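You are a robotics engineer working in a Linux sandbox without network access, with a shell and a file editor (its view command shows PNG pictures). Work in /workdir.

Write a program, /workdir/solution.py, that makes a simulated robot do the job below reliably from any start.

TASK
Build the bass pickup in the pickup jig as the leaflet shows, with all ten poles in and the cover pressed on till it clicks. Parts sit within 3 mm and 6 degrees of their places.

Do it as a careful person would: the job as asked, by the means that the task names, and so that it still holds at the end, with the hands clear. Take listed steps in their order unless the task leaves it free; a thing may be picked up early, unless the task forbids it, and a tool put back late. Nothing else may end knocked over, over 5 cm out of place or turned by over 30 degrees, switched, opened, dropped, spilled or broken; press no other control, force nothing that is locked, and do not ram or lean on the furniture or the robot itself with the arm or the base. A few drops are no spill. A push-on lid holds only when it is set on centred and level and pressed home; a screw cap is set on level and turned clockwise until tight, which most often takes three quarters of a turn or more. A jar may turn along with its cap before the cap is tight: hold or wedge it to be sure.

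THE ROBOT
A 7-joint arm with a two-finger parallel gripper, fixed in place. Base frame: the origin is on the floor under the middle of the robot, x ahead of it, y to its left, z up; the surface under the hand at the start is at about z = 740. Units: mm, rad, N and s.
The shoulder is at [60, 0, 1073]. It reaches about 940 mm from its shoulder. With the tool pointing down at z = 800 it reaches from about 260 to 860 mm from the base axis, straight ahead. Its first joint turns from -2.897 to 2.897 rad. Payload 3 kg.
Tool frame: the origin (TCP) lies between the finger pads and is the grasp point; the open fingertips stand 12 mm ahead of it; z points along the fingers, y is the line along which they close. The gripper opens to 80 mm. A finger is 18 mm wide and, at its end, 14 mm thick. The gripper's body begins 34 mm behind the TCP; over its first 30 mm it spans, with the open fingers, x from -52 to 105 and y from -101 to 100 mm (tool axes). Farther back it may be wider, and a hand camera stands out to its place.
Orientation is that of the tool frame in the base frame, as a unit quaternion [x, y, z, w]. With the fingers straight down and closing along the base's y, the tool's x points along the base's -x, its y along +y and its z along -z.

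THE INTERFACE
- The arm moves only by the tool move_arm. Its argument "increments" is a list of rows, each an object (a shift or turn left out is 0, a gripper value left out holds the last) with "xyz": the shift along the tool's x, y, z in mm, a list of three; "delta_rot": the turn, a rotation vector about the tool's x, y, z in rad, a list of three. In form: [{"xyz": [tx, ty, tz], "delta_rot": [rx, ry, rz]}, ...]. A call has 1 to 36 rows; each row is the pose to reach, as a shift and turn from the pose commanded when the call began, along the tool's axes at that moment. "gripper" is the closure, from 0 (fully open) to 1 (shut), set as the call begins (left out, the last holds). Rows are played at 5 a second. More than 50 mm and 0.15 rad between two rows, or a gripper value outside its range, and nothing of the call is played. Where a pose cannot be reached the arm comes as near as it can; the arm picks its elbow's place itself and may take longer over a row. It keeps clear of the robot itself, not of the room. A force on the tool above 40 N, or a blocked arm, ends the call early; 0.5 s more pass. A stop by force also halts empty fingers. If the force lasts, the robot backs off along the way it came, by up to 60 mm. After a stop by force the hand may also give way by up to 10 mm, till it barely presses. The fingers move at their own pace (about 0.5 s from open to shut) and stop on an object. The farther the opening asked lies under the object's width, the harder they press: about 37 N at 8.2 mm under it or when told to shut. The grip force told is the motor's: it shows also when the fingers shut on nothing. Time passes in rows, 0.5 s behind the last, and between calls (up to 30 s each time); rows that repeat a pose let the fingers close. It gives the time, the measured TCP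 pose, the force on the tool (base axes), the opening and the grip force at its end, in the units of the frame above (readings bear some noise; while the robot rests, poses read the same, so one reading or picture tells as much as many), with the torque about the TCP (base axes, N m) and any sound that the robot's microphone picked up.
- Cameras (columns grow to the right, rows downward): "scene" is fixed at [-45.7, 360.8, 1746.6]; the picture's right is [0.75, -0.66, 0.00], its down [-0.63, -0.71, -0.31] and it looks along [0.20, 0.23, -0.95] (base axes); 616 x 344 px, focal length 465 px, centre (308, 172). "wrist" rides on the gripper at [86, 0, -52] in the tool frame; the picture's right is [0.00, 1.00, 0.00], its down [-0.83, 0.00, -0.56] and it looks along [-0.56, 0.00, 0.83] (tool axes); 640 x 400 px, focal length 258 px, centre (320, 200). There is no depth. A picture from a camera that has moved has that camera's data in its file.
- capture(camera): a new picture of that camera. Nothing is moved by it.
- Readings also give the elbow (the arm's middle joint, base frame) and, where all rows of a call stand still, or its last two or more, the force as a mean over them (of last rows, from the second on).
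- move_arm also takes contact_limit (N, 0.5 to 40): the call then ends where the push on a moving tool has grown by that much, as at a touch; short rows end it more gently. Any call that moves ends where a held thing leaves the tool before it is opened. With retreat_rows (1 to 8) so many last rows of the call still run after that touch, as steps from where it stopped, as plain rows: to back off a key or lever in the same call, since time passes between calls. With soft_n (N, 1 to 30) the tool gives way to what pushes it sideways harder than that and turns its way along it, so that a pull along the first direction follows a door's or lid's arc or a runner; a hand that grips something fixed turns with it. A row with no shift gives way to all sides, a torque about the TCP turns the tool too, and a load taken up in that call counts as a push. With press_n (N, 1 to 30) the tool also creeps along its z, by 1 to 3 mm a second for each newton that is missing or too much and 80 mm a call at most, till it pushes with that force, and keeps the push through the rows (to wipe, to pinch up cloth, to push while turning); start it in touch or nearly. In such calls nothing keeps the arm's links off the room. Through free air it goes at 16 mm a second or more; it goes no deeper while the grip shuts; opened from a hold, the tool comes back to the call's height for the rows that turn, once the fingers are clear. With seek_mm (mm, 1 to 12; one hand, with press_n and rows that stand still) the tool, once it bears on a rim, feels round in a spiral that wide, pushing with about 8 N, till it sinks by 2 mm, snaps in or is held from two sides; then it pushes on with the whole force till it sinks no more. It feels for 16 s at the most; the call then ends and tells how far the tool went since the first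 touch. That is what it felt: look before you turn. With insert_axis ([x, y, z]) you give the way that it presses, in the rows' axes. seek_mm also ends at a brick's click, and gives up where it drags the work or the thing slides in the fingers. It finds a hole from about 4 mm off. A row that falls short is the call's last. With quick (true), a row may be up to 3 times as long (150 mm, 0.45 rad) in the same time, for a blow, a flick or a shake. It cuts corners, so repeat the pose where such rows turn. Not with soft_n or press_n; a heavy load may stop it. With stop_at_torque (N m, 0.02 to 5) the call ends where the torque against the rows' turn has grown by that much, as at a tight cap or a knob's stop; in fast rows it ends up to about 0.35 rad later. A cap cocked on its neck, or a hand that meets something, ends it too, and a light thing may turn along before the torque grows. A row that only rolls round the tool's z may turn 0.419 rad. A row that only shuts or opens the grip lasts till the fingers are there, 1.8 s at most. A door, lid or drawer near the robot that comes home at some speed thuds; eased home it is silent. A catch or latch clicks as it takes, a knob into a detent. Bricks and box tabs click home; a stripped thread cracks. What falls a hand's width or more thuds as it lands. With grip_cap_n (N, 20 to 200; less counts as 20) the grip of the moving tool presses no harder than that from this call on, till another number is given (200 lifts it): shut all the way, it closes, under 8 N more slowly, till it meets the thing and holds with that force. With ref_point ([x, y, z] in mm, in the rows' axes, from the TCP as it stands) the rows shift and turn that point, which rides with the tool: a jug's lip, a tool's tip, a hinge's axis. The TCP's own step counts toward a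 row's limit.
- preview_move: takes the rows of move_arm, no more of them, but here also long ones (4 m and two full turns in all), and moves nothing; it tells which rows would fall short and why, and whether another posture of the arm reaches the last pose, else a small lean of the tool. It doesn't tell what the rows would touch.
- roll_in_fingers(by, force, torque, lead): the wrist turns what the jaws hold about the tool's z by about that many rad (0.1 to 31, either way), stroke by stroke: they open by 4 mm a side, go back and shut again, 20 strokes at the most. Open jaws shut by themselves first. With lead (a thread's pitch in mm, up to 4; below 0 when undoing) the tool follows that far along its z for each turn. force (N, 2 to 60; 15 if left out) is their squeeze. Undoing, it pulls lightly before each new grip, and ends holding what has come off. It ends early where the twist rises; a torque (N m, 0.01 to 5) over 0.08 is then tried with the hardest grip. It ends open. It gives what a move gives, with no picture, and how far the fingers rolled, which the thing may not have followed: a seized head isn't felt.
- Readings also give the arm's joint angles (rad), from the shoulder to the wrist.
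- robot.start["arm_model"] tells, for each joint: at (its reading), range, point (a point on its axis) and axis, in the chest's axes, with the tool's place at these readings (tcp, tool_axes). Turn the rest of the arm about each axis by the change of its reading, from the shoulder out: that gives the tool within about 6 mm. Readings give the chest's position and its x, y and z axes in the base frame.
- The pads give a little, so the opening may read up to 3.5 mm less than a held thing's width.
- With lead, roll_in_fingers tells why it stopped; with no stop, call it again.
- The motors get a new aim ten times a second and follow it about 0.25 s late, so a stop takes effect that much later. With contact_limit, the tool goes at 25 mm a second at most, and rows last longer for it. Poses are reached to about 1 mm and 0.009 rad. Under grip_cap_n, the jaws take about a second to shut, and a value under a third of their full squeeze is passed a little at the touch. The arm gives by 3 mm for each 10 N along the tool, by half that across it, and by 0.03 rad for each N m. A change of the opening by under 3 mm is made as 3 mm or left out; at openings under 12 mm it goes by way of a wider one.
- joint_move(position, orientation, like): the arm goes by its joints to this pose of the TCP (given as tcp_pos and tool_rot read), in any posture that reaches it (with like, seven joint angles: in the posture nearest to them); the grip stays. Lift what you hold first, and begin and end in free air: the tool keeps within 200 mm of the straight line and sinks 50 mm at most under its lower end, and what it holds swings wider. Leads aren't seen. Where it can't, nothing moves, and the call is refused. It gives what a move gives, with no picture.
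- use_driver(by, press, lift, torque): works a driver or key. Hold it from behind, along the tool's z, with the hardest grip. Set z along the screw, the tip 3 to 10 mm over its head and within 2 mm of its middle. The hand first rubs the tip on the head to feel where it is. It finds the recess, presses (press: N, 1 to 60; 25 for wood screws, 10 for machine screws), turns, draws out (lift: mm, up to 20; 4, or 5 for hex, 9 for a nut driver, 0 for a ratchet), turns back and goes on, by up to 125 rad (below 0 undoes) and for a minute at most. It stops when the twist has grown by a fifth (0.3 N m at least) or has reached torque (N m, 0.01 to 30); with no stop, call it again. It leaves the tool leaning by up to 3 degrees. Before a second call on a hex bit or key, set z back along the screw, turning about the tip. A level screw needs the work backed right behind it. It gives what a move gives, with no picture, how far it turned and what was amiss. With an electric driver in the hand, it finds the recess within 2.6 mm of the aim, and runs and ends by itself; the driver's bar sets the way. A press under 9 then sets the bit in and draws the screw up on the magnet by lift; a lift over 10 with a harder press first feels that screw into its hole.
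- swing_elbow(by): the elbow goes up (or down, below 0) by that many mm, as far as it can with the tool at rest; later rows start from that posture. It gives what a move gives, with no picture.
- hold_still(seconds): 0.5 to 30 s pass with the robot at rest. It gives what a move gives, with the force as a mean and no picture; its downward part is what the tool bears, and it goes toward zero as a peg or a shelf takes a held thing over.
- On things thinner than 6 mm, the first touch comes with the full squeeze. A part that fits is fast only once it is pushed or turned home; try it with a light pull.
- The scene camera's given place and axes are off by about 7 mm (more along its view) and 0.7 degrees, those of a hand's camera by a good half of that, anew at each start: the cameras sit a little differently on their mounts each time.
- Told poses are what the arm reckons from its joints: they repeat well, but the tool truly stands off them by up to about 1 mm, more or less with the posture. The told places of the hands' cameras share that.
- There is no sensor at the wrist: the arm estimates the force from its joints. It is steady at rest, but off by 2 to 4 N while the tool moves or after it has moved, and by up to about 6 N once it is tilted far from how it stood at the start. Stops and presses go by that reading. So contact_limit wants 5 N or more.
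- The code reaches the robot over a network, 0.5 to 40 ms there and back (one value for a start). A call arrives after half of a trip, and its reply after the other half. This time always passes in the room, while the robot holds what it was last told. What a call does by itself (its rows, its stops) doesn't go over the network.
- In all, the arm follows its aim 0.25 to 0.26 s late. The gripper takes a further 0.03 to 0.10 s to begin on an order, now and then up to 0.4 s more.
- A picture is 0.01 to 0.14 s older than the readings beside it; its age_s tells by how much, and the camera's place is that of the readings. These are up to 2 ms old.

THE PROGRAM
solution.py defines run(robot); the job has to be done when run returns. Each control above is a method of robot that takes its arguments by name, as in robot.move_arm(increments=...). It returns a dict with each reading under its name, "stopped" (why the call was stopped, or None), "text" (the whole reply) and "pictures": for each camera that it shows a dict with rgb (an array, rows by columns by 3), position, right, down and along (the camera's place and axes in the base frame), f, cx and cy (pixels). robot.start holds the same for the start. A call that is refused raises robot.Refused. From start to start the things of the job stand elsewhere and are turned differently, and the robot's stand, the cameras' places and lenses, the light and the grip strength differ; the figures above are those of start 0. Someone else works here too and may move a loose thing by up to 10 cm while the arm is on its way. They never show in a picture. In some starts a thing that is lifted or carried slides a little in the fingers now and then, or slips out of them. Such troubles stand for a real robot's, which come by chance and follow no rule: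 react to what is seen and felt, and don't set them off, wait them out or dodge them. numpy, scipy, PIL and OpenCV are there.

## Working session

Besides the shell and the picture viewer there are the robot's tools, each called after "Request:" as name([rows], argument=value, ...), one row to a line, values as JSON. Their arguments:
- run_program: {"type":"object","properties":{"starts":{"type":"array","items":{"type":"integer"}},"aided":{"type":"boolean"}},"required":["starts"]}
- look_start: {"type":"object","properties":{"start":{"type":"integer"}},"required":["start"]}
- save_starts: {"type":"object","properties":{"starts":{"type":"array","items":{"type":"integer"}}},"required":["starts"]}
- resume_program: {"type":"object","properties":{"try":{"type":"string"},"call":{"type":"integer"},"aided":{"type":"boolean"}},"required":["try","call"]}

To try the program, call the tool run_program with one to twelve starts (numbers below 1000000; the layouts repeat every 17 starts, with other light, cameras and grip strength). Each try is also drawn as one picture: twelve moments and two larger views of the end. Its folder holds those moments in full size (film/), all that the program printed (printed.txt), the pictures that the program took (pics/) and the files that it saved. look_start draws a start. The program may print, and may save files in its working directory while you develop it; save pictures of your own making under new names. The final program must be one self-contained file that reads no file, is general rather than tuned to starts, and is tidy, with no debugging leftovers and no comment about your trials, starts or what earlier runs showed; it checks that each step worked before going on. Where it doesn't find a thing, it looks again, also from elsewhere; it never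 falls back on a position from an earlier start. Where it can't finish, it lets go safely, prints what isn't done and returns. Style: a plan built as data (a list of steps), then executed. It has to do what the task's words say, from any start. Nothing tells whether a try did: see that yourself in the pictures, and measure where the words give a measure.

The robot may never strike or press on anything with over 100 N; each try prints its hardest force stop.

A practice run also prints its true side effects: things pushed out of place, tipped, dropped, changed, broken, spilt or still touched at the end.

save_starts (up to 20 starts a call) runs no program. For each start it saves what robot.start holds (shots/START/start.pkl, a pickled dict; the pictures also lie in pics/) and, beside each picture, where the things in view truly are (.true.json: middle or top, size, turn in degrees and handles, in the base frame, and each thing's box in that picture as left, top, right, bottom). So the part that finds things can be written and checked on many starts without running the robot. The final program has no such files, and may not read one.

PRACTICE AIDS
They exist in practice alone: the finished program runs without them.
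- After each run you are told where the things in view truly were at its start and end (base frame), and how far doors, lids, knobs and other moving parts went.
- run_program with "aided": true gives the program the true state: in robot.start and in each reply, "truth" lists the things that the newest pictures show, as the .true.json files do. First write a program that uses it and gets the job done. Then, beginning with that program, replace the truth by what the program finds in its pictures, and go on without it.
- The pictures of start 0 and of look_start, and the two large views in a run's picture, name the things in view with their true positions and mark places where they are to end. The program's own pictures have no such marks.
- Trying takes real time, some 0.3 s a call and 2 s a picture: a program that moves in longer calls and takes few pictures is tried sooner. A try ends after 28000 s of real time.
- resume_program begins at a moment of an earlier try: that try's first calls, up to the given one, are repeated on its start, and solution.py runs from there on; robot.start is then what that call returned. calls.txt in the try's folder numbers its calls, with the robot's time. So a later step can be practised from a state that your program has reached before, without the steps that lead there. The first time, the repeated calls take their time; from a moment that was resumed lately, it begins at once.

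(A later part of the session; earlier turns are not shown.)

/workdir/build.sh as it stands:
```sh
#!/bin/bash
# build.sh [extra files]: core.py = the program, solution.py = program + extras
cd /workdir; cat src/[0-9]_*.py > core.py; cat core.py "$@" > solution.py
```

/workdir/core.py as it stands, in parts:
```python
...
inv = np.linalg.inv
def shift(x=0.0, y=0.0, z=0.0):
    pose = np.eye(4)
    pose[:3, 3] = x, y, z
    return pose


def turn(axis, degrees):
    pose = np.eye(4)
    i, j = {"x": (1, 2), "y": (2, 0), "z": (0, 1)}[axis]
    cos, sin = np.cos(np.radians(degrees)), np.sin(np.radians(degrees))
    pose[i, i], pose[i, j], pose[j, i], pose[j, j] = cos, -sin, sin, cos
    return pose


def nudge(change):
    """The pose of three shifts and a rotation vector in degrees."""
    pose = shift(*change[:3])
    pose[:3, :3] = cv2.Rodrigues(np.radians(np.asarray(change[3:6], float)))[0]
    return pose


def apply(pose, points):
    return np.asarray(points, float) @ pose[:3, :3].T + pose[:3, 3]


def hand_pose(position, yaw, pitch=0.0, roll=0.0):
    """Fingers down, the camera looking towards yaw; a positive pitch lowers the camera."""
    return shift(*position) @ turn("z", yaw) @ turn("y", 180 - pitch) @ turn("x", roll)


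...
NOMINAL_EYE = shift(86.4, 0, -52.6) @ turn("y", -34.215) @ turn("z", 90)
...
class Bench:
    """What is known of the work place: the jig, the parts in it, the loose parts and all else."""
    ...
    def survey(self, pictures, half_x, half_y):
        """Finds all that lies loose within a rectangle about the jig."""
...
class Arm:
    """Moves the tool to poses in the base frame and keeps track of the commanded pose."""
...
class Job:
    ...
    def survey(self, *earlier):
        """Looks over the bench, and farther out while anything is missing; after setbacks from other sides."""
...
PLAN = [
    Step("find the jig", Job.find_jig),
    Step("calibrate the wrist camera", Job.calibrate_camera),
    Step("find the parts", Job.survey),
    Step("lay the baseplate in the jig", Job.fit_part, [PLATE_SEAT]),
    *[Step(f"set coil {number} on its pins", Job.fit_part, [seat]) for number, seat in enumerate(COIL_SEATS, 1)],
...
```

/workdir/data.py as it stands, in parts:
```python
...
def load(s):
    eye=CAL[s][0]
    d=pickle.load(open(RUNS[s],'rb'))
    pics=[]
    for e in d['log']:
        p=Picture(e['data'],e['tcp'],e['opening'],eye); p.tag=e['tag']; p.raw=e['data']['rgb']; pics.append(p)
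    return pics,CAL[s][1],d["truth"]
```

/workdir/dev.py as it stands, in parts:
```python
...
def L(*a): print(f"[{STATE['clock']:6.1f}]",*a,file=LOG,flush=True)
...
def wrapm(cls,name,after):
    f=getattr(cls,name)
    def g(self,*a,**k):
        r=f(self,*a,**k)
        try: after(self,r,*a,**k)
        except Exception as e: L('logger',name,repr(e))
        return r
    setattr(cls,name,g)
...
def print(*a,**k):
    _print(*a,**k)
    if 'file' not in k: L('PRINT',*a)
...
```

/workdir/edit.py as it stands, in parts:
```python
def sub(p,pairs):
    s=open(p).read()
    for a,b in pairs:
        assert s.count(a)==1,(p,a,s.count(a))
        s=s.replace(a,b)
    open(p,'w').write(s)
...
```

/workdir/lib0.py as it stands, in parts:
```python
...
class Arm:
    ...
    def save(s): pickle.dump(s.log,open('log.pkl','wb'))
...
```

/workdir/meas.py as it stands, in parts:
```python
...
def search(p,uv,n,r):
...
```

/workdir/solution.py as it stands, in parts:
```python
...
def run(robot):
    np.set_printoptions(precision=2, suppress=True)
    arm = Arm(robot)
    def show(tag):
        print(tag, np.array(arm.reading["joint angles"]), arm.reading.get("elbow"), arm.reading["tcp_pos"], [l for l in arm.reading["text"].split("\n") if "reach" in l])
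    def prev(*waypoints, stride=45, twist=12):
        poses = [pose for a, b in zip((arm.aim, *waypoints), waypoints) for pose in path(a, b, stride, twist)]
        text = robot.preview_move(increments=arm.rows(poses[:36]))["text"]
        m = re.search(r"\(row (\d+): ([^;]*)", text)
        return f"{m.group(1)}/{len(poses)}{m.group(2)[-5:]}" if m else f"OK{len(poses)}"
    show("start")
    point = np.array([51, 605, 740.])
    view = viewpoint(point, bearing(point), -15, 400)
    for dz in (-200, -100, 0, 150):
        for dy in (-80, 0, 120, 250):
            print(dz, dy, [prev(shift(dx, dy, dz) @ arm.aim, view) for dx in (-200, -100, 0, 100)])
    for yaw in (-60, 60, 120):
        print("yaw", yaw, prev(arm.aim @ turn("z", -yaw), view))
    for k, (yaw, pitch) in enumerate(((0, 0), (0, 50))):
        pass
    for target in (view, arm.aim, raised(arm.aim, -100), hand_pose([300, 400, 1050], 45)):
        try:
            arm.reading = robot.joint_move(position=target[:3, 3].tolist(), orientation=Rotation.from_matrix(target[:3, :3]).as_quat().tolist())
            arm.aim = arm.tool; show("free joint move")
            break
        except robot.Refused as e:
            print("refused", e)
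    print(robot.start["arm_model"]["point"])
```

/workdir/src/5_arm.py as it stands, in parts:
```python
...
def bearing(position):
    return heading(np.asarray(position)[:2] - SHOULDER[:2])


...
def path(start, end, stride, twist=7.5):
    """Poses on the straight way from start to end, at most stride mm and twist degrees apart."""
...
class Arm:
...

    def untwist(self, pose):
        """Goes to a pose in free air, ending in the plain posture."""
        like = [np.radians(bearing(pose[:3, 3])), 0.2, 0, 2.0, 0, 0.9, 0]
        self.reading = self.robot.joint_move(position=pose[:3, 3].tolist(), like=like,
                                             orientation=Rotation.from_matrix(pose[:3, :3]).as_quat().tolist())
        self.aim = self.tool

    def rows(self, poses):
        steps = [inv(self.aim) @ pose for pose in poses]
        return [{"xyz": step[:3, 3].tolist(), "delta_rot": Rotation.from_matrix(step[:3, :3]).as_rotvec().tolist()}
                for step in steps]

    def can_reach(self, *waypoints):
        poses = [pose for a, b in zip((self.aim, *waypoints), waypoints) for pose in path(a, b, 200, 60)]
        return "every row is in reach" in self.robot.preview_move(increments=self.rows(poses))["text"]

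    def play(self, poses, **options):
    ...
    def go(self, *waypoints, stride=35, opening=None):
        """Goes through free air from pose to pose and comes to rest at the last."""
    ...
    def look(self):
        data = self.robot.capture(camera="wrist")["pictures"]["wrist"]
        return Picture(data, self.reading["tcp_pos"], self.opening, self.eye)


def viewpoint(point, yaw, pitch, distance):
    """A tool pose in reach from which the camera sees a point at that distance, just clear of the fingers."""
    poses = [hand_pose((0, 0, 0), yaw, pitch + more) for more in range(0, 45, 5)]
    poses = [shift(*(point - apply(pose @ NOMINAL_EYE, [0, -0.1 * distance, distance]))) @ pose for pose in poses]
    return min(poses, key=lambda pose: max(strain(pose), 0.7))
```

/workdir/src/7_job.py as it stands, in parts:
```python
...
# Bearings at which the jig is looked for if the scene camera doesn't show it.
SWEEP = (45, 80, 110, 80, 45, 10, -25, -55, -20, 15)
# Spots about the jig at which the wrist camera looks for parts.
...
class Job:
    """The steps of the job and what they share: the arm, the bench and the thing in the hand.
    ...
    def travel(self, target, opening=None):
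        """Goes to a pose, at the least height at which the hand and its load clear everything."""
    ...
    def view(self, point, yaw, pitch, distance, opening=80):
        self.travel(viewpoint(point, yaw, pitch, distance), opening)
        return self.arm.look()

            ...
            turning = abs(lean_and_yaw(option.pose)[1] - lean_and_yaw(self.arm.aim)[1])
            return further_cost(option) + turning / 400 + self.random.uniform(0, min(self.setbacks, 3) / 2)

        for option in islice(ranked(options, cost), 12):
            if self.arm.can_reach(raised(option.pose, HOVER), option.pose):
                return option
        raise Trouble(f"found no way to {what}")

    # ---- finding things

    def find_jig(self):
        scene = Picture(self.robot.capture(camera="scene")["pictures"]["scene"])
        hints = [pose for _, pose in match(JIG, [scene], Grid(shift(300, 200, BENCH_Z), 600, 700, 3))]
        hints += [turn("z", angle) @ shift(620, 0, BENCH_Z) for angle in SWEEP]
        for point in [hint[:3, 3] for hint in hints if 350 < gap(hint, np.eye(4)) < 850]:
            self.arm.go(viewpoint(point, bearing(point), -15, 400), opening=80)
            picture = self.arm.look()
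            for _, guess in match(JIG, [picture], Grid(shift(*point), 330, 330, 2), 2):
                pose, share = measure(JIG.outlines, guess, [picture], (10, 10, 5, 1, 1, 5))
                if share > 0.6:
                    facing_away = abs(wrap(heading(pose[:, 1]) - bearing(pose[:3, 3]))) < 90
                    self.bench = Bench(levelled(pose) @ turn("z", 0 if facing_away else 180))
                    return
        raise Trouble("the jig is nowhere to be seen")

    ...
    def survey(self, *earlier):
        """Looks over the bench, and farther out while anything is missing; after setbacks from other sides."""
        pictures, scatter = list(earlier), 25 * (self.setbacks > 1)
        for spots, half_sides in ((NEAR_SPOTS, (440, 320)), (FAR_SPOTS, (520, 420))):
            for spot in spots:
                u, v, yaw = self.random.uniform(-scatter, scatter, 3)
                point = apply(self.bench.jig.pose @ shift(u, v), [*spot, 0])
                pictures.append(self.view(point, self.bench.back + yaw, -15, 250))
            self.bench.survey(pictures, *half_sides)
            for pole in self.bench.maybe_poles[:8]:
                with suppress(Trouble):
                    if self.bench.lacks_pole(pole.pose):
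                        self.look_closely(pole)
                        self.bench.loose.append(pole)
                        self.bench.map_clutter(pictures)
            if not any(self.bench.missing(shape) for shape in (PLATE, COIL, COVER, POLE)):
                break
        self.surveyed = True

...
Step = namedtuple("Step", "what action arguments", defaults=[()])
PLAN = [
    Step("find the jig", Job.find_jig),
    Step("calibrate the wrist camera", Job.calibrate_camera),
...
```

Request:
run_program(starts=[73], aided=true)

```text
start 73: the program ran to its end; ended at 4 s after 69 calls; force stops 0; side effects: none; picture: runs/032_start73/film.png
truly, at the start (base frame, mm): green baseplate middle [-20.0, 737.0, 758.0], turned 2.0 degrees; wound bass coil middle [-150.0, 784.0, 747.0], turned 171.0 degrees; wound bass coil middle [-143.0, 660.0, 747.0], turned -95.0 degrees; pole piece middle [10.0, 793.0, 750.0], turned 172.0 degrees; pole piece middle [299.0, 543.0, 750.0], turned -159.0 degrees; pole piece middle [23.0, 514.0, 750.0], turned -49.0 degrees; pole piece middle [71.0, 546.0, 750.0], turned 26.0 degrees; pole piece middle [338.0, 532.0, 750.0], turned 90.0 degrees; pole piece middle [203.0, 787.0, 750.0], turned -170.0 degrees; pole piece middle [-32.0, 525.0, 750.0], turned -106.0 degrees; pole piece middle [151.0, 555.0, 750.0], turned -169.0 degrees; pole piece middle [61.0, 668.0, 750.0], turned 67.0 degrees; black bass cover middle [110.0, 754.0, 749.0], turned -1.0 degrees
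truly, at the end (base frame, mm): green baseplate middle [-20.0, 737.0, 758.0], turned 2.0 degrees; wound bass coil middle [-150.0, 784.0, 747.0], turned 171.0 degrees; wound bass coil middle [-143.0, 660.0, 747.0], turned -95.0 degrees; pole piece middle [10.0, 793.0, 750.0], turned 172.0 degrees; pole piece middle [299.0, 543.0, 750.0], turned -159.0 degrees; pole piece middle [23.0, 514.0, 750.0], turned -49.0 degrees; pole piece middle [71.0, 546.0, 750.0], turned 26.0 degrees; pole piece middle [338.0, 532.0, 750.0], turned 90.0 degrees; pole piece middle [203.0, 787.0, 750.0], turned -170.0 degrees; pole piece middle [-32.0, 525.0, 750.0], turned -106.0 degrees; pole piece middle [151.0, 555.0, 750.0], turned -169.0 degrees; pole piece middle [61.0, 668.0, 750.0], turned 67.0 degrees; black bass cover middle [110.0, 754.0, 749.0], turned -1.0 degrees
start [ 1.11 -0.58  0.91  2.36  0.48  1.21  1.75] [-57.1, -88.9, 1365.0] [-176.2, 370.9, 1090.6] []
-200 -80 ['16/55lder)', '16/55lder)', '3/14 body', '4/15 body']
-200 0 ['16/55lder)', '12/15 body', '11/14 body', '7/14 body']
-200 120 ['14/18 body', '11/15 body', '11/15 body', '10/15 body']
-200 250 ['8/20 body', '8/17 body', '8/17 body', '7/17 body']
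-100 -80 ['16/55lder)', '16/55lder)', '2/12 body', '3/13 body']
-100 0 ['16/55lder)', '10/13 body', '9/12 body', '6/13 body']
-100 120 ['12/16 body', '10/14 body', '8/13 body', '8/14 body']
-100 250 ['7/18 body', '7/16 body', '6/15 body', '6/16 body']
0 -80 ['16/55lder)', '16/55lder)', '1/11 body', '2/12 body']
0 0 ['16/55lder)', '9/12 body', '7/10 body', '4/12 body']
0 120 ['12/16 body', '9/13 body', '7/12 body', '7/13 body']
0 250 ['7/18 body', '5/15 body', '5/15 body', '5/15 body']
150 -80 ['16/55lder)', '16/55lder)', '3/14 body', '3/14 body']
150 0 ['16/55lder)', '12/15 body', '4/13 body', '5/14 body']
150 120 ['7/18 body', '9/14 body', '7/14 body', '5/14 body']
150 250 ['6/19 body', '5/16 body', '5/16 body', '5/16 body']
yaw -60 16/45lder)
yaw 60 9/13 body
yaw 120 13/18 body
refused it found no way there; nothing moved
free joint move [ 0.73 -1.    1.1   2.31  0.85  1.48  1.45] [-172.2, -109.2, 1276.1] [-176.4, 371.1, 1090.8] []
[[60.0, 0.0, 0.0], [60.0, 0.0, 0.0], [-17.6, -155.5, 263.9], [-56.9, -88.6, 291.8], [-161.1, 284.1, 224.5], [-161.1, 284.1, 224.5], [-176.3, 370.8, 117.5]]
```

```bash
cd /workdir; cat > exp_tw.py <<'EOF'


def run(robot):
    from PIL import Image
    np.set_printoptions(precision=2, suppress=True)
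    arm = Arm(robot)
    print(robot.start["pictures"]["scene"]["position"])
    n = 0
    goal = np.array([-100, 200, 1250.])
    cams = [(350, -350, 1200), (450, -250, 1150), (300, -450, 1250), (500, -100, 1100)] if arm.tool[0, 3] > 0 else [(-350, 420, 1150), (-330, 480, 1100), (-400, 350, 1200), (-300, 520, 1150)]
    for cam in cams:
        along = goal - cam; along /= np.linalg.norm(along)
        done = False
        for roll in (0, 90, -90, 45, -45, 180):
            right = np.cross(along, [0, 0, 1]); right /= np.linalg.norm(right)
            pose = shift(*cam); pose[:3, :3] = np.c_[right, np.cross(along, right), along]
            tool = pose @ turn("z", roll) @ inv(NOMINAL_EYE)
            try:
                arm.reading = robot.joint_move(position=tool[:3, 3].tolist(), orientation=Rotation.from_matrix(tool[:3, :3]).as_quat().tolist())
            except robot.Refused as e:
                print("refused", cam, roll, str(e)[:40]); continue
            print("ok", cam, roll, np.array(arm.reading["joint angles"]))
            robot.capture(camera="wrist"); n += 1
            break
        if n == 2: break
EOF
./build.sh exp_tw.py
```

```text
(no output)
```

Request:
run_program(starts=[73,5], aided=true)

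```text
start 73: the program ran to its end; ended at 8 s after 22 calls; force stops 0; side effects: none; picture: runs/033_start73/film.png
truly, at the start (base frame, mm): green baseplate middle [-20.0, 737.0, 758.0], turned 2.0 degrees; wound bass coil middle [-150.0, 784.0, 747.0], turned 171.0 degrees; wound bass coil middle [-143.0, 660.0, 747.0], turned -95.0 degrees; pole piece middle [10.0, 793.0, 750.0], turned 172.0 degrees; pole piece middle [299.0, 543.0, 750.0], turned -159.0 degrees; pole piece middle [23.0, 514.0, 750.0], turned -49.0 degrees; pole piece middle [71.0, 546.0, 750.0], turned 26.0 degrees; pole piece middle [338.0, 532.0, 750.0], turned 90.0 degrees; pole piece middle [203.0, 787.0, 750.0], turned -170.0 degrees; pole piece middle [-32.0, 525.0, 750.0], turned -106.0 degrees; pole piece middle [151.0, 555.0, 750.0], turned -169.0 degrees; pole piece middle [61.0, 668.0, 750.0], turned 67.0 degrees; black bass cover middle [110.0, 754.0, 749.0], turned -1.0 degrees
truly, at the end (base frame, mm): green baseplate middle [-20.0, 737.0, 758.0], turned 2.0 degrees; wound bass coil middle [-150.0, 784.0, 747.0], turned 171.0 degrees; wound bass coil middle [-143.0, 660.0, 747.0], turned -95.0 degrees; pole piece middle [299.0, 543.0, 750.0], turned -159.0 degrees; pole piece middle [-32.0, 525.0, 750.0], turned -106.0 degrees; black bass cover middle [110.0, 754.0, 749.0], turned -1.0 degrees
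[ 253.   302.4 1682.2]
refused (-350, 420, 1150) 0 it found no way there; nothing moved
refused (-350, 420, 1150) 90 it found no way there; nothing moved
refused (-350, 420, 1150) -90 it found no way there; nothing moved
refused (-350, 420, 1150) 45 it found no way there; nothing moved
refused (-350, 420, 1150) -45 it found no way there; nothing moved
refused (-350, 420, 1150) 180 it found no way there; nothing moved
refused (-330, 480, 1100) 0 it found no way there; nothing moved
refused (-330, 480, 1100) 90 it found no way there; nothing moved
refused (-330, 480, 1100) -90 it found no way there; nothing moved
refused (-330, 480, 1100) 45 it found no way there; nothing moved
refused (-330, 480, 1100) -45 it found no way there; nothing moved
refused (-330, 480, 1100) 180 it found no way there; nothing moved
refused (-400, 350, 1200) 0 it found no way there; nothing moved
refused (-400, 350, 1200) 90 it found no way there; nothing moved
ok (-400, 350, 1200) -90 [ 0.42 -0.77  2.13  1.48 -0.77  2.34 -2.91]
refused (-300, 520, 1150) 0 it found no way there; nothing moved
refused (-300, 520, 1150) 90 it found no way there; nothing moved
refused (-300, 520, 1150) -90 it found no way there; nothing moved
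refused (-300, 520, 1150) 45 it found no way there; nothing moved
refused (-300, 520, 1150) -45 it found no way there; nothing moved
refused (-300, 520, 1150) 180 it found no way there; nothing moved

start 5: the program ran to its end; ended at 5 s after 6 calls; force stops 0; side effects: none; picture: runs/033_start5/film.png
truly, at the start (base frame, mm): green baseplate middle [-20.0, 737.0, 758.0], turned 2.0 degrees; wound bass coil middle [-150.0, 784.0, 747.0], turned 171.0 degrees; wound bass coil middle [-143.0, 660.0, 747.0], turned -95.0 degrees; pole piece middle [299.0, 543.0, 750.0], turned -159.0 degrees; pole piece middle [338.0, 532.0, 750.0], turned 90.0 degrees; black bass cover middle [110.0, 754.0, 749.0], turned -1.0 degrees; control pot middle [457.0, 560.0, 757.0], turned 20.0 degrees; control pot middle [392.0, 626.0, 757.0], turned -35.0 degrees; drilled pole block middle [237.0, 669.0, 749.0], turned -10.0 degrees; control pot middle [454.0, 692.0, 757.0], turned 60.0 degrees
truly, at the end (base frame, mm): green baseplate middle [-20.0, 737.0, 758.0], turned 2.0 degrees; wound bass coil middle [-150.0, 784.0, 747.0], turned 171.0 degrees; wound bass coil middle [-143.0, 660.0, 747.0], turned -95.0 degrees; pole piece middle [71.0, 546.0, 750.0], turned 26.0 degrees; pole piece middle [151.0, 555.0, 750.0], turned -169.0 degrees; black bass cover middle [110.0, 754.0, 749.0], turned -1.0 degrees
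[  77.6  392.9 1739.8]
refused (350, -350, 1200) 0 it found no way there; nothing moved
ok (350, -350, 1200) 90 [-0.7   0.33 -0.62  1.7   0.55  2.79  1.92]
refused (450, -250, 1150) 0 it found no way there; nothing moved
ok (450, -250, 1150) 90 [ 0.01  0.64 -1.15  1.73  0.53  2.88  1.55]
```

```bash
cd /workdir; ls runs/033_start73/pics runs/033_start5/pics; python - <<'EOF'
from PIL import Image
import glob
fs=sorted(glob.glob('runs/033_start73/pics/*wrist.png'))[-1:]+sorted(glob.glob('runs/033_start5/pics/*wrist.png'))[-2:]
ims=[Image.open(f).convert('RGB').rotate(a,expand=True) for f,a in zip(fs,(90,-90,-90))]
im=Image.new('RGB',(1200,640))
for i,x in enumerate(ims): im.paste(x,(400*i,0))
im.save('tmp/a.png'); print(fs)
EOF
```

```text
runs/033_start5/pics:
000_scene.json
000_scene.png
000_wrist.json
000_wrist.png
003_wrist.json
003_wrist.png
007_wrist.json
007_wrist.png

runs/033_start73/pics:
000_scene.json
000_scene.png
000_wrist.json
000_wrist.png
017_wrist.json
017_wrist.png
['runs/033_start73/pics/017_wrist.png', 'runs/033_start5/pics/003_wrist.png', 'runs/033_start5/pics/007_wrist.png']
```

View /workdir/tmp/a.png

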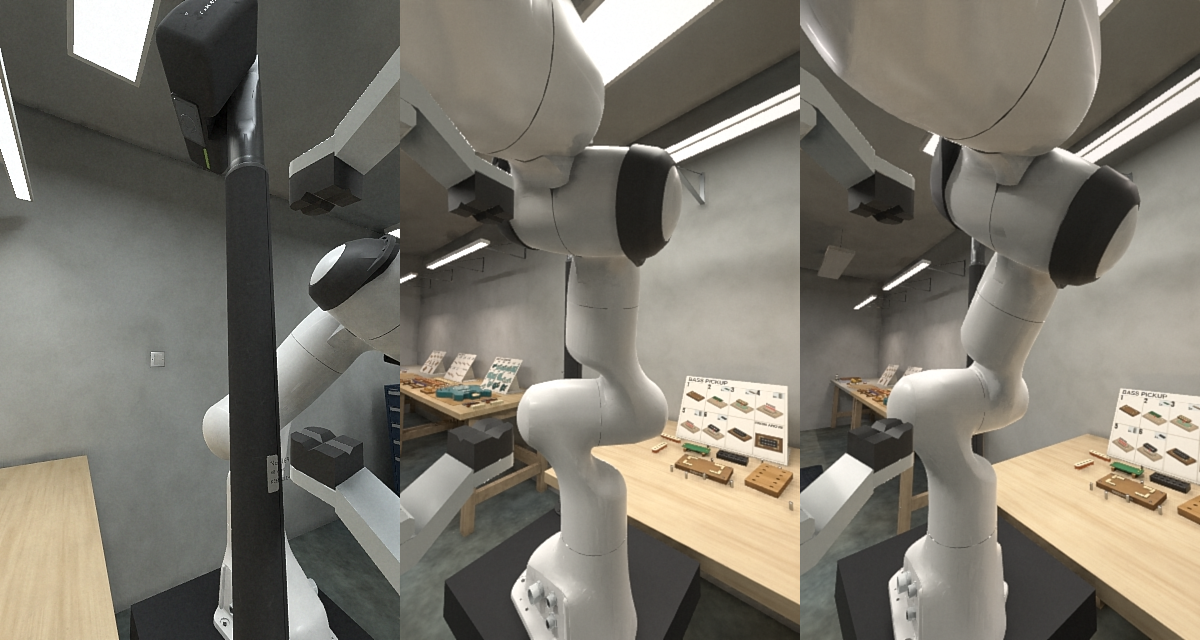

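```bash
cd /workdir; python - <<'EOF'
import glob,re
J={}
for f in sorted(glob.glob('runs/0*/log.txt')):
    s=int(re.search(r'start(\d+)',f).group(1))
    m=re.findall(r'  jig \[([^\]]*)\] (\S+)',open(f).read())
    if m: J[s%17]=m[-1]
for k in sorted(J): print(k,J[k])
EOF
cat src/1_geometry.py; cat src/6_plan.py | head -80
```

```text
0 ('100.2  604.83 739.97', '90.05204882873389')
1 ('533.76 391.93 740.04', '45.03845699553214')
2 (' 605.28 -150.03  740.02', '0.00884695204985136')
3 ('604.63 -50.1  739.43', '-0.08806058189361708')
4 ('149.06 604.96 739.74', '89.99951151550566')
5 (' 51.29 604.77 746.19', '89.99511811152809')
6 ('534.   392.83 740.89', '45.03301823702914')
7 ('533.35 392.24 739.34', '45.43700755963987')
8 (' 605.28 -100.    740.43', '-0.29118868765175876')
9 (' 99.71 604.86 739.85', '90.0884329909748')
10 ('150.3  605.66 740.17', '89.78337183694174')
11 ('602.17 300.54 736.9 ', '-0.31181290476284185')
12 ('498.31 498.39 739.83', '45.150621581642646')
13 ('149.94 605.09 739.87', '90.13734071683213')
14 ('498.23 427.66 739.94', '45.18506990348846')
15 ('427.61 498.76 739.6 ', '45.07840277471611')
16 ('200.37 604.8  740.11', '89.8994164395069')
"""Builds the bass pickup in its jig: baseplate, two coils, ten poles, cover.

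The wrist camera is calibrated on the jig. Parts are found by matching
their colours from above and measured by fitting their outlines to the pictures' edges.
Lengths are in mm, angles in degrees, poses are 4 x 4 matrices in the base frame.
"""
import heapq
import re
from collections import namedtuple
from contextlib import suppress
from dataclasses import dataclass
from functools import cache
from itertools import chain, islice, product, zip_longest

import cv2
import numpy as np
from scipy.spatial.transform import Rotation


class Trouble(Exception):
    """Something did not go as it should; the step is looked at afresh."""


# ---------------------------------------------------------------------------- geometry

inv = np.linalg.inv


def shift(x=0.0, y=0.0, z=0.0):
    pose = np.eye(4)
    pose[:3, 3] = x, y, z
    return pose


def turn(axis, degrees):
    pose = np.eye(4)
    i, j = {"x": (1, 2), "y": (2, 0), "z": (0, 1)}[axis]
    cos, sin = np.cos(np.radians(degrees)), np.sin(np.radians(degrees))
    pose[i, i], pose[i, j], pose[j, i], pose[j, j] = cos, -sin, sin, cos
    return pose


def nudge(change):
    """The pose of three shifts and a rotation vector in degrees."""
    pose = shift(*change[:3])
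    pose[:3, :3] = cv2.Rodrigues(np.radians(np.asarray(change[3:6], float)))[0]
    return pose


def apply(pose, points):
    return np.asarray(points, float) @ pose[:3, :3].T + pose[:3, 3]


def hand_pose(position, yaw, pitch=0.0, roll=0.0):
    """Fingers down, the camera looking towards yaw; a positive pitch lowers the camera."""
    return shift(*position) @ turn("z", yaw) @ turn("y", 180 - pitch) @ turn("x", roll)


def heading(vector):
    return np.degrees(np.arctan2(vector[1], vector[0]))


def wrap(degrees):
    return (degrees + 180) % 360 - 180


def tilt(pose):
    return np.degrees(np.arccos(np.clip(pose[2, 2], -1, 1)))


def levelled(pose):
    return shift(*pose[:3, 3]) @ turn("z", heading(pose[:, 0]))


def raised(pose, by):
    return shift(z=by) @ pose


def gap(a, b):
    """The level distance between two poses."""
    return np.linalg.norm(a[:2, 3] - b[:2, 3])


def circle(x, y, z, radius, corners=16):
    angle = np.arange(corners) * 2 * np.pi / corners
    return np.c_[x + radius * np.cos(angle), y + radius * np.sin(angle), np.full(corners, z)]


def rectangle(half_x, half_y, z, rounding=0.0):
    angle = np.radians([0, 30, 60, 90] if rounding else [0])
    arc = np.c_[half_x - rounding + rounding * np.cos(angle), half_y - rounding + rounding * np.sin(angle)]
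    ring = np.vstack([arc, arc[::-1] * [-1, 1], -arc, arc[::-1] * [1, -1]])
    return np.c_[ring, np.full(len(ring), z)]


def prism(ring, z):
    return np.vstack([ring, np.c_[ring[:, :2], np.full(len(ring), z)]])


def box(xs, ys, zs):
    return np.array(list(product(xs, ys, zs)), float)


# ---------------------------------------------------------------------------- choosing how to hold

# An option is a tool pose with the fingers' opening there. For a grasp, width is what the fingers
# close on; a makeshift one only serves to move the thing to a better place, and swing is the change
# of pitch that brings a lying pole upright.
Option = namedtuple("Option", "cost pose opening width makeshift swing", defaults=(0, False, 0))
SHALLOW = 3.8


def fingers_at(pose, opening):
    return apply(pose, np.vstack(on_both_fingers(FINGER_POINTS, opening)))


def tips_at(point, yaw, pitch, roll, offset=0.0):
    """The tool pose that puts the point between the fingers' ends, offset mm towards the camera."""
    return hand_pose(point, yaw, pitch, roll) @ shift(-offset, 0, -TIP)


def above(pose, opening, level):
    """The pose, raised if need be so that no fingertip is under a level."""
    return raised(pose, max(0, level - fingers_at(pose, opening)[:, 2].min()))


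def part_grasps(thing, depth, level):
    """Grasps across a part, with the fingertips depth mm under its top or, second best, less."""
    width, height = 2 * thing.shape.half[1], thing.shape.height
    leans = product((0, 8, -8, 16, -16, 26, -26), (0, 3, -3, 7, -7, 12, -12, 18, -18))
    for (pitch, roll), flip, along in product(leans, (0, 180), (0, -10, 10, -22, 22, -34, 34)):
        makeshift = abs(roll) > 3 or abs(along) > 10 or abs(pitch) > (16 if depth > SHALLOW else 0)
        for sink, extra in ((max(depth, 8) if makeshift else depth, 0), (min(SHALLOW, height - 0.9), 1.5)):
            slant = width / 2 * abs(np.sin(np.radians(roll)))
            wanted = thing.pose @ tips_at((along, 0, height - sink - slant), flip, pitch, roll)
            pose = above(wanted, width, level + 0.8)
            if sink + PAD * abs(np.sin(np.radians(pitch))) - (pose - wanted)[2, 3] > 1.5:
                cost = abs(pitch) / 12 + abs(roll) / 3 + abs(along) / 12 + 2 * makeshift + extra
                yield Option(cost, pose, width + 14, width, makeshift)
                yield Option(cost + 0.6, pose, width + 7, width, makeshift)


@cache
def round_grasps():
    """Grasps by the upper end of a pole that stands with its centre at the origin."""
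    choices = product(range(0, 360, 6), (0, 8, 16, 24), (0, -3, 3, -5.2, 5.2, -6.5, 6.5), (20, 15))
    return [Option(pitch / 12 + (offset / 4) ** 2 + (opening < 20) * 0.5, tips_at((0, 0, 2.5), yaw, pitch, 0, offset),
                   opening, 2 * POLE_RADIUS, abs(offset) > 6) for yaw, pitch, offset, opening in choices]


def standing_grasps(thing):
    place = shift(*thing.pose[:3, 3])
    return [option._replace(pose=place @ option.pose) for option in round_grasps()]


def swinging_grasps(thing):
    """Slanted grasps of a lying pole that leave its foot free, so that it can be swung upright."""
    middle, axis = thing.pose[:3, 3], heading(thing.pose[:, 2])
    pitches = ((28, 3), (22, 3.5), (16, 4.5), (-45, 3.5), (-38, 4.5))
    for flip, roll, opening, (pitch, cost) in product((0, 180), (0, 5, -5, 10, -10), (22, 15), pitches):
        pose = hand_pose((0, 0, 0), axis + flip, pitch, roll)
        corners = apply(pose, [(-PAD, 0, TIP), (PAD, 0, TIP)])
        to_foot = apply(turn("z", axis + flip), [np.sign(pitch), 0, 0])
        pose = shift(*(middle + to_foot * (POLE_LENGTH / 2 - 2.5 - (corners @ to_foot).max()))) @ pose
        cost += abs(roll) / 5 + (opening < 20) * 0.5
        yield Option(cost, low_on(pose, thing), opening, 2 * POLE_RADIUS, True, -90 * np.sign(pitch))


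def freeing_grasps(thing):
    """Grasps of a lying pole, across or by its ends, that only serve to get it out of a tight place."""
    middle, axis = thing.pose[:3, 3], heading(thing.pose[:, 2])
    centre_line = apply(thing.pose, [(0, 0, z) for z in np.linspace(-POLE_LENGTH / 2, POLE_LENGTH / 2, 7)])

    def between_pads(pose, slack):
        x, _, z = apply(inv(pose), centre_line).T
        return (np.abs(x) < PAD) & (z < TIP + slack)

    slants = [(0, 0), (12, 0), (24, 0), (0, 5), (0, -5), (0, 10), (0, -10), (12, 10), (12, -10)]
    offsets = (0, -2, 2, -4.5, 4.5, -6.5, 6.5, -7.5, 7.5)
    for yaw, (pitch, roll), offset, lift in product((axis, axis + 180), slants, offsets, (0, 2.5, 5)):
        cost = 9 + pitch / 12 + abs(roll) / 5 + abs(offset) / 2 + lift
        pose = low_on(tips_at(middle, yaw + 90, pitch, roll, offset), thing, lift)
        if between_pads(pose, 1.5).all():
```

```bash
cd /workdir; cat > exp_tw.py <<'EOF'


def run(robot):
    np.set_printoptions(precision=2, suppress=True)
    arm = Arm(robot)
    def show(tag):
        print(tag, np.array(arm.reading["joint angles"]), arm.reading.get("elbow"), arm.reading["tcp_pos"], arm.reading["clock"], arm.reading["stopped"])
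    def pose_at(angles):
        model = robot.start["arm_model"]
        pose = shift(*model["tcp"]); pose[:3, :3] = np.transpose(model["tool_axes"])
        for point, axis, change in list(zip(model["point"], model["axis"], np.subtract(angles, model["at"])))[::-1]:
            pose = shift(*point) @ nudge([0, 0, 0, *np.degrees(change) * np.array(axis)]) @ inv(shift(*point)) @ pose
        return shift(*robot.start["chest position"]) @ pose
    def to(angles):
        pose = pose_at(angles)
        try:
            arm.reading = robot.joint_move(position=pose[:3, 3].tolist(), like=list(map(float, angles)), orientation=Rotation.from_matrix(pose[:3, :3]).as_quat().tolist())
            arm.aim = arm.tool; show("ok"); return True
        except robot.Refused as e:
            print("refused", np.array(angles), pose[:3, 3], str(e)[:60]); return False
    show("start")
    q = np.array(arm.reading["joint angles"])
    print(pose_at(q) - arm.tool)
    up = np.array([1.0, 0, 0, 0.6, 0, 1.5, q[6]])
    if not to(up):
        a = q.copy(); a[3] = 0.8
        if not to(a):
            a = q.copy(); a[3] = 1.6
            to(a)
            a[3] = 0.8
            to(a)
        to(up)
    to([1.0, 0, 0, 2.0, 0, 0.9, 0])
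EOF
./build.sh exp_tw.py
```

```text
(no output)
```

Request:
run_program(starts=[73], aided=true)

```text
start 73: the program ran to its end; ended at 10 s after 4 calls; force stops 0; side effects: none; picture: runs/034_start73/film.png
truly, at the start (base frame, mm): green baseplate middle [-20.0, 737.0, 758.0], turned 2.0 degrees; wound bass coil middle [-150.0, 784.0, 747.0], turned 171.0 degrees; wound bass coil middle [-143.0, 660.0, 747.0], turned -95.0 degrees; pole piece middle [10.0, 793.0, 750.0], turned 172.0 degrees; pole piece middle [299.0, 543.0, 750.0], turned -159.0 degrees; pole piece middle [23.0, 514.0, 750.0], turned -49.0 degrees; pole piece middle [71.0, 546.0, 750.0], turned 26.0 degrees; pole piece middle [338.0, 532.0, 750.0], turned 90.0 degrees; pole piece middle [203.0, 787.0, 750.0], turned -170.0 degrees; pole piece middle [-32.0, 525.0, 750.0], turned -106.0 degrees; pole piece middle [151.0, 555.0, 750.0], turned -169.0 degrees; pole piece middle [61.0, 668.0, 750.0], turned 67.0 degrees; black bass cover middle [110.0, 754.0, 749.0], turned -1.0 degrees
truly, at the end (base frame, mm): green baseplate middle [-20.0, 737.0, 758.0], turned 2.0 degrees; wound bass coil middle [-150.0, 784.0, 747.0], turned 171.0 degrees; wound bass coil middle [-143.0, 660.0, 747.0], turned -95.0 degrees; pole piece middle [299.0, 543.0, 750.0], turned -159.0 degrees; pole piece middle [260.0, 756.0, 750.0], turned -153.0 degrees; pole piece middle [338.0, 532.0, 750.0], turned 90.0 degrees; pole piece middle [203.0, 787.0, 750.0], turned -170.0 degrees; pole piece middle [-32.0, 525.0, 750.0], turned -106.0 degrees; black bass cover middle [110.0, 754.0, 749.0], turned -1.0 degrees; control pot middle [457.0, 560.0, 757.0], turned 20.0 degrees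; control pot middle [392.0, 626.0, 757.0], turned -35.0 degrees; control pot middle [455.0, 692.0, 757.0], turned 60.0 degrees; drilled pole block middle [237.0, 669.0, 749.0], turned -10.0 degrees
start [ 1.11 -0.58  0.91  2.36  0.48  1.21  1.75] [-57.1, -88.9, 1365.0] [-176.2, 370.9, 1090.6] 0.0 None
[[ 0.    0.    0.    0.41]
 [ 0.   -0.   -0.   -0.52]
 [-0.   -0.    0.   -0.55]
 [ 0.    0.    0.    0.  ]]
refused [1.   0.   0.   0.6  0.   1.5  1.75] [ 305.53  382.27 1723.99] it found no way there; nothing moved
ok [ 1.08 -0.59  0.9   0.79  0.52  1.22  1.73] [-60.0, -88.2, 1363.9] [-406.4, 73.1, 1755.0] 3.3 None
ok [ 0.92  0.01  0.08  0.57 -0.    1.51  1.74] [107.3, 72.9, 1387.9] [304.8, 382.0, 1725.1] 6.3 None
ok [ 0.85  0.    0.15  2.    0.    0.9  -0.  ] [105.0, 70.0, 1388.9] [384.8, 506.0, 1124.5] 10.1 None
```

```bash
cd /workdir; cp -r src src_027; cat edit.py; python - <<'EOF'
from edit import sub
sub('src/5_arm.py','''    def untwist(self, pose):
        """Goes to a pose in free air, ending in the plain posture."""
        like = [np.radians(bearing(pose[:3, 3])), 0.2, 0, 2.0, 0, 0.9, 0]
        self.reading = self.robot.joint_move(position=pose[:3, 3].tolist(), like=like,
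                                             orientation=Rotation.from_matrix(pose[:3, :3]).as_quat().tolist())
        self.aim = self.tool
''','''    def pose_at(self, angles):
        """The tool's pose at these joint angles."""
        model, pose = self.robot.start["arm_model"], shift(*self.robot.start["chest position"])
        for point, axis, change in zip(model["point"], model["axis"], np.degrees(np.subtract(angles, model["at"]))):
            pose = pose @ nudge([*point, *np.multiply(axis, change)]) @ inv(shift(*point))
        tool = shift(*model["tcp"])
        tool[:3, :3] = np.transpose(model["tool_axes"])
        return pose @ tool

    def joint_move(self, pose, like):
        self.reading = self.robot.joint_move(position=pose[:3, 3].tolist(), like=list(map(float, like)),
                                             orientation=Rotation.from_matrix(pose[:3, :3]).as_quat().tolist())
        self.aim = self.tool

    def untwist(self, pose):
        """Goes to a pose in free air and ends in the plain posture, if there is a way."""
        with suppress(self.robot.Refused):
            self.joint_move(pose, [np.radians(bearing(pose[:3, 3])), 0.2, 0, 2.0, 0, 0.9, 0])

    def come_over(self):
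        """Stretches the elbow, stands upright and comes down in front."""
        now = self.reading["joint angles"]
        for angles in ([*now[:3], 0.8, *now[4:]], [0.9, 0, 0, 0.6, 0, 1.5, now[6]], [0.9, 0, 0, 2.0, 0, 0.9, 0]):
            self.joint_move(self.pose_at(angles), angles)
''')
sub('src/5_arm.py','''    def can_reach(self, *waypoints):
        poses = [pose for a, b in zip((self.aim, *waypoints), waypoints) for pose in path(a, b, 200, 60)]
        return "every row is in reach" in self.robot.preview_move(increments=self.rows(poses))["text"]
''','''    def preview(self, *waypoints):
        poses = [pose for a, b in zip((self.aim, *waypoints), waypoints) for pose in path(a, b, 200, 60)]
        return self.robot.preview_move(increments=self.rows(poses))["text"]

    def can_reach(self, *waypoints):
        return "every row is in reach" in self.preview(*waypoints)

    def meets_body(self, pose):
        return "robot's body" in self.preview(pose)
''')
sub('src/7_job.py','SWEEP = (45, 80, 110, 80, 45, 10, -25, -55, -20, 15)','SWEEP = (45, 75, 100, 75, 45, 10, -25, -55, -20, 15)')
sub('src/7_job.py','''    # ---- finding things

''','''    def free_arm(self):
        """The arm may start hooked round the camera mast of its stand."""
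        if not self.arm.can_reach(hand_pose((400, 350, 1050), 45)):
            self.arm.come_over()

    # ---- finding things

''')
sub('src/7_job.py','''            self.arm.go(viewpoint(point, bearing(point), -15, 400), opening=80)
            picture = self.arm.look()
''','''            view = viewpoint(point, bearing(point), -15, 400)
            if self.arm.meets_body(view):
                continue
            self.arm.go(view, opening=80)
            picture = self.arm.look()
''')
sub('src/7_job.py','''                point = apply(self.bench.jig.pose @ shift(u, v), [*spot, 0])
                pictures.append(self.view(point, self.bench.back + yaw, -15, 250))
''','''                view = viewpoint(apply(self.bench.jig.pose, [*np.add(spot, (u, v)), 0]), self.bench.back + yaw, -15, 250)
                if not self.arm.meets_body(view):
                    self.travel(view, 80)
                    pictures.append(self.arm.look())
''')
sub('src/7_job.py','''    Step("find the jig", Job.find_jig),''','''    Step("get the arm free", Job.free_arm),
    Step("find the jig", Job.find_jig),''')
EOF
awk 'length>120{print FILENAME": "FNR}' src/*.py
```

```text
def sub(p,pairs):
    s=open(p).read()
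    for a,b in pairs:
        assert s.count(a)==1,(p,a,s.count(a))
        s=s.replace(a,b)
    open(p,'w').write(s)
def cut(p,a,b,new):
    s=open(p).read(); i=s.index(a); j=s.index(b,i) if b else len(s); open(p,'w').write(s[:i]+new+s[j:])Traceback (most recent call last):
  File "<stdin>", line 2, in <module>
TypeError: sub() takes 2 positional arguments but 3 were given
```

Request:
save_starts(starts=[515,532,549,566,583,600,617,634,651,668,510,527,544,561,578,519,536,553,570,587])

```text
shots/515: start.pkl, pics/000_scene.true.json, pics/000_wrist.true.json
shots/532: start.pkl, pics/000_scene.true.json, pics/000_wrist.true.json
shots/549: start.pkl, pics/000_scene.true.json, pics/000_wrist.true.json
shots/566: start.pkl, pics/000_scene.true.json, pics/000_wrist.true.json
shots/583: start.pkl, pics/000_scene.true.json, pics/000_wrist.true.json
shots/600: start.pkl, pics/000_scene.true.json, pics/000_wrist.true.json
shots/617: start.pkl, pics/000_scene.true.json, pics/000_wrist.true.json
shots/634: start.pkl, pics/000_scene.true.json, pics/000_wrist.true.json
shots/651: start.pkl, pics/000_scene.true.json, pics/000_wrist.true.json
shots/668: start.pkl, pics/000_scene.true.json, pics/000_wrist.true.json
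shots/510: start.pkl, pics/000_scene.true.json, pics/000_wrist.true.json
shots/527: start.pkl, pics/000_scene.true.json, pics/000_wrist.true.json
shots/544: start.pkl, pics/000_scene.true.json, pics/000_wrist.true.json
shots/561: start.pkl, pics/000_scene.true.json, pics/000_wrist.true.json
shots/578: start.pkl, pics/000_scene.true.json, pics/000_wrist.true.json
shots/519: start.pkl, pics/000_scene.true.json, pics/000_wrist.true.json
shots/536: start.pkl, pics/000_scene.true.json, pics/000_wrist.true.json
shots/553: start.pkl, pics/000_scene.true.json, pics/000_wrist.true.json
shots/570: start.pkl, pics/000_scene.true.json, pics/000_wrist.true.json
shots/587: start.pkl, pics/000_scene.true.json, pics/000_wrist.true.json
```

```bash
cd /workdir; python - <<'EOF'
from edit import sub
sub('src/5_arm.py',[('''    def untwist(self, pose):
        """Goes to a pose in free air, ending in the plain posture."""
        like = [np.radians(bearing(pose[:3, 3])), 0.2, 0, 2.0, 0, 0.9, 0]
        self.reading = self.robot.joint_move(position=pose[:3, 3].tolist(), like=like,
                                             orientation=Rotation.from_matrix(pose[:3, :3]).as_quat().tolist())
        self.aim = self.tool
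''','''    def pose_at(self, angles):
        """The tool's pose at these joint angles."""
        model, pose = self.robot.start["arm_model"], shift(*self.robot.start["chest position"])
        for point, axis, change in zip(model["point"], model["axis"], np.degrees(np.subtract(angles, model["at"]))):
            pose = pose @ nudge([*point, *np.multiply(axis, change)]) @ inv(shift(*point))
        tool = shift(*model["tcp"])
        tool[:3, :3] = np.transpose(model["tool_axes"])
        return pose @ tool

    def joint_move(self, pose, like):
        self.reading = self.robot.joint_move(position=pose[:3, 3].tolist(), like=list(map(float, like)),
                                             orientation=Rotation.from_matrix(pose[:3, :3]).as_quat().tolist())
        self.aim = self.tool

    def untwist(self, pose):
        """Goes to a pose in free air and ends in the plain posture, if there is a way."""
        with suppress(self.robot.Refused):
            self.joint_move(pose, [np.radians(bearing(pose[:3, 3])), 0.2, 0, 2.0, 0, 0.9, 0])

    def come_over(self):
        """Stretches the elbow, stands upright and comes down in front."""
        now = self.reading["joint angles"]
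        for angles in ([*now[:3], 0.8, *now[4:]], [0.9, 0, 0, 0.6, 0, 1.5, now[6]], [0.9, 0, 0, 2.0, 0, 0.9, 0]):
            self.joint_move(self.pose_at(angles), angles)
'''),('''    def can_reach(self, *waypoints):
        poses = [pose for a, b in zip((self.aim, *waypoints), waypoints) for pose in path(a, b, 200, 60)]
        return "every row is in reach" in self.robot.preview_move(increments=self.rows(poses))["text"]
''','''    def preview(self, *waypoints):
        poses = [pose for a, b in zip((self.aim, *waypoints), waypoints) for pose in path(a, b, 200, 60)]
        return self.robot.preview_move(increments=self.rows(poses))["text"]

    def can_reach(self, *waypoints):
        return "every row is in reach" in self.preview(*waypoints)

    def meets_body(self, pose):
        return "robot's body" in self.preview(pose)
''')])
sub('src/7_job.py',[('SWEEP = (45, 80, 110, 80, 45, 10, -25, -55, -20, 15)','SWEEP = (45, 75, 100, 75, 45, 10, -25, -55, -20, 15)'),
('''    # ---- finding things

''','''    def free_arm(self):
        """The arm may start hooked round the camera mast of its stand."""
        if not self.arm.can_reach(hand_pose((400, 350, 1050), 45)):
            self.arm.come_over()

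    # ---- finding things

'''),('''            self.arm.go(viewpoint(point, bearing(point), -15, 400), opening=80)
            picture = self.arm.look()
''','''            view = viewpoint(point, bearing(point), -15, 400)
            if self.arm.meets_body(view):
                continue
            self.arm.go(view, opening=80)
            picture = self.arm.look()
'''),('''                pictures.append(self.view(point, self.bench.back + yaw, -15, 250))
''','''                view = viewpoint(point, self.bench.back + yaw, -15, 250)
                if not self.arm.meets_body(view):
                    self.travel(view, 80)
                    pictures.append(self.arm.look())
'''),('''    Step("find the jig", Job.find_jig),''','''    Step("get the arm free", Job.free_arm),
    Step("find the jig", Job.find_jig),''')])
EOF
awk 'length>120{print FILENAME": "FNR}' src/*.py; cat > t19.py <<'EOF'
import pickle,glob,numpy as np
R=[]
for f in glob.glob('shots/*/start.pkl'):
    k=int(f.split('/')[1]); s=pickle.load(open(f,'rb')); p=s['tcp_pos']
    R.append((np.degrees(np.arctan2(p[1],p[0]-60)),k,k%17,np.round(p),np.round(s['joint angles'],2)))
for r in sorted(R,key=lambda r:-r[0])[:14]: print('%.0f'%r[0],*r[1:])
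print(len(R)); 
for r in sorted(R,key=lambda r:r[0])[:3]: print('%.0f'%r[0],*r[1:])
EOF
python t19.py
```

```text
134 549 5 [-254.  322. 1072.] [ 0.99 -0.84  1.14  2.33  0.77  1.34  1.74]
126 634 5 [-203.  357. 1004.] [ 0.92 -0.66  1.22  2.46  0.72  1.07  1.67]
123 561 0 [-175.  364. 1049.] [ 0.94 -0.73  1.08  2.42  0.68  1.2   1.61]
123 532 5 [-178.  370. 1011.] [ 0.9  -0.65  1.18  2.46  0.7   1.08  1.62]
122 519 9 [-172.  373. 1070.] [ 0.92 -0.72  1.06  2.38  0.65  1.25  1.61]
116 536 9 [-118.  359. 1090.] [ 0.95 -0.81  0.91  2.45  0.63  1.32  1.49]
115 4 4 [-182.  523. 1028.] [ 2.22  0.13 -0.23  2.02  0.04  0.99  1.98]
115 10 10 [-144.  441. 1067.] [ 1.74 -0.18  0.26  2.28  0.05  1.04  1.96]
110 9 9 [-100.  430. 1016.] [ 1.4  -0.22  0.52  2.44  0.14  0.9   1.82]
106 587 9 [ -53.  389. 1007.] [ 1.3  -0.4   0.56  2.61  0.27  0.9   1.64]
105 16 16 [-50. 408. 987.] [ 1.29 -0.3   0.55  2.59  0.21  0.83  1.67]
100 527 0 [  -9.  406. 1003.] [ 1.01 -0.42  0.73  2.59  0.35  0.9   1.47]
93 566 5 [  38.  496. 1040.] [ 0.95 -0.14  0.65  2.29  0.11  0.97  1.53]
92 578 0 [  43.  412. 1040.] [ 1.14 -0.42  0.45  2.54  0.21  0.98  1.44]
37
-13 2 2 [ 476.  -94. 1013.] [-0.02 -0.3  -0.2   2.54 -0.08  0.89 -0.16]
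-2 11 11 [ 479.  -17. 1064.] [-0.02 -0.38 -0.02  2.49 -0.01  1.03 -0.04]
2 3 3 [ 407.   13. 1008.] [ 0.03 -0.55  0.01  2.78  0.    0.91  0.03]
```

```bash
cd /workdir; cat > exp_tw.py <<'EOF'

wrapm(Arm,'joint_move',lambda s,r,p,l:L('  JM',np.array(s.reading['joint angles']),s.reading['tcp_pos'],s.reading['stopped']))
wrapm(Arm,'meets_body',lambda s,r,p:r and L('  MEETS BODY',p[:3,3]))
def far(job):
    missing=Bench.missing; Bench.missing=lambda s,shape:True
    try: job.survey()
    finally: Bench.missing=missing
    print('found',len(job.bench.loose),np.array(job.arm.reading['joint angles']))
PLAN[3:]=[Step('far survey',far)]
EOF
./build.sh dev.py exp_tw.py
```

```text
(no output)
```

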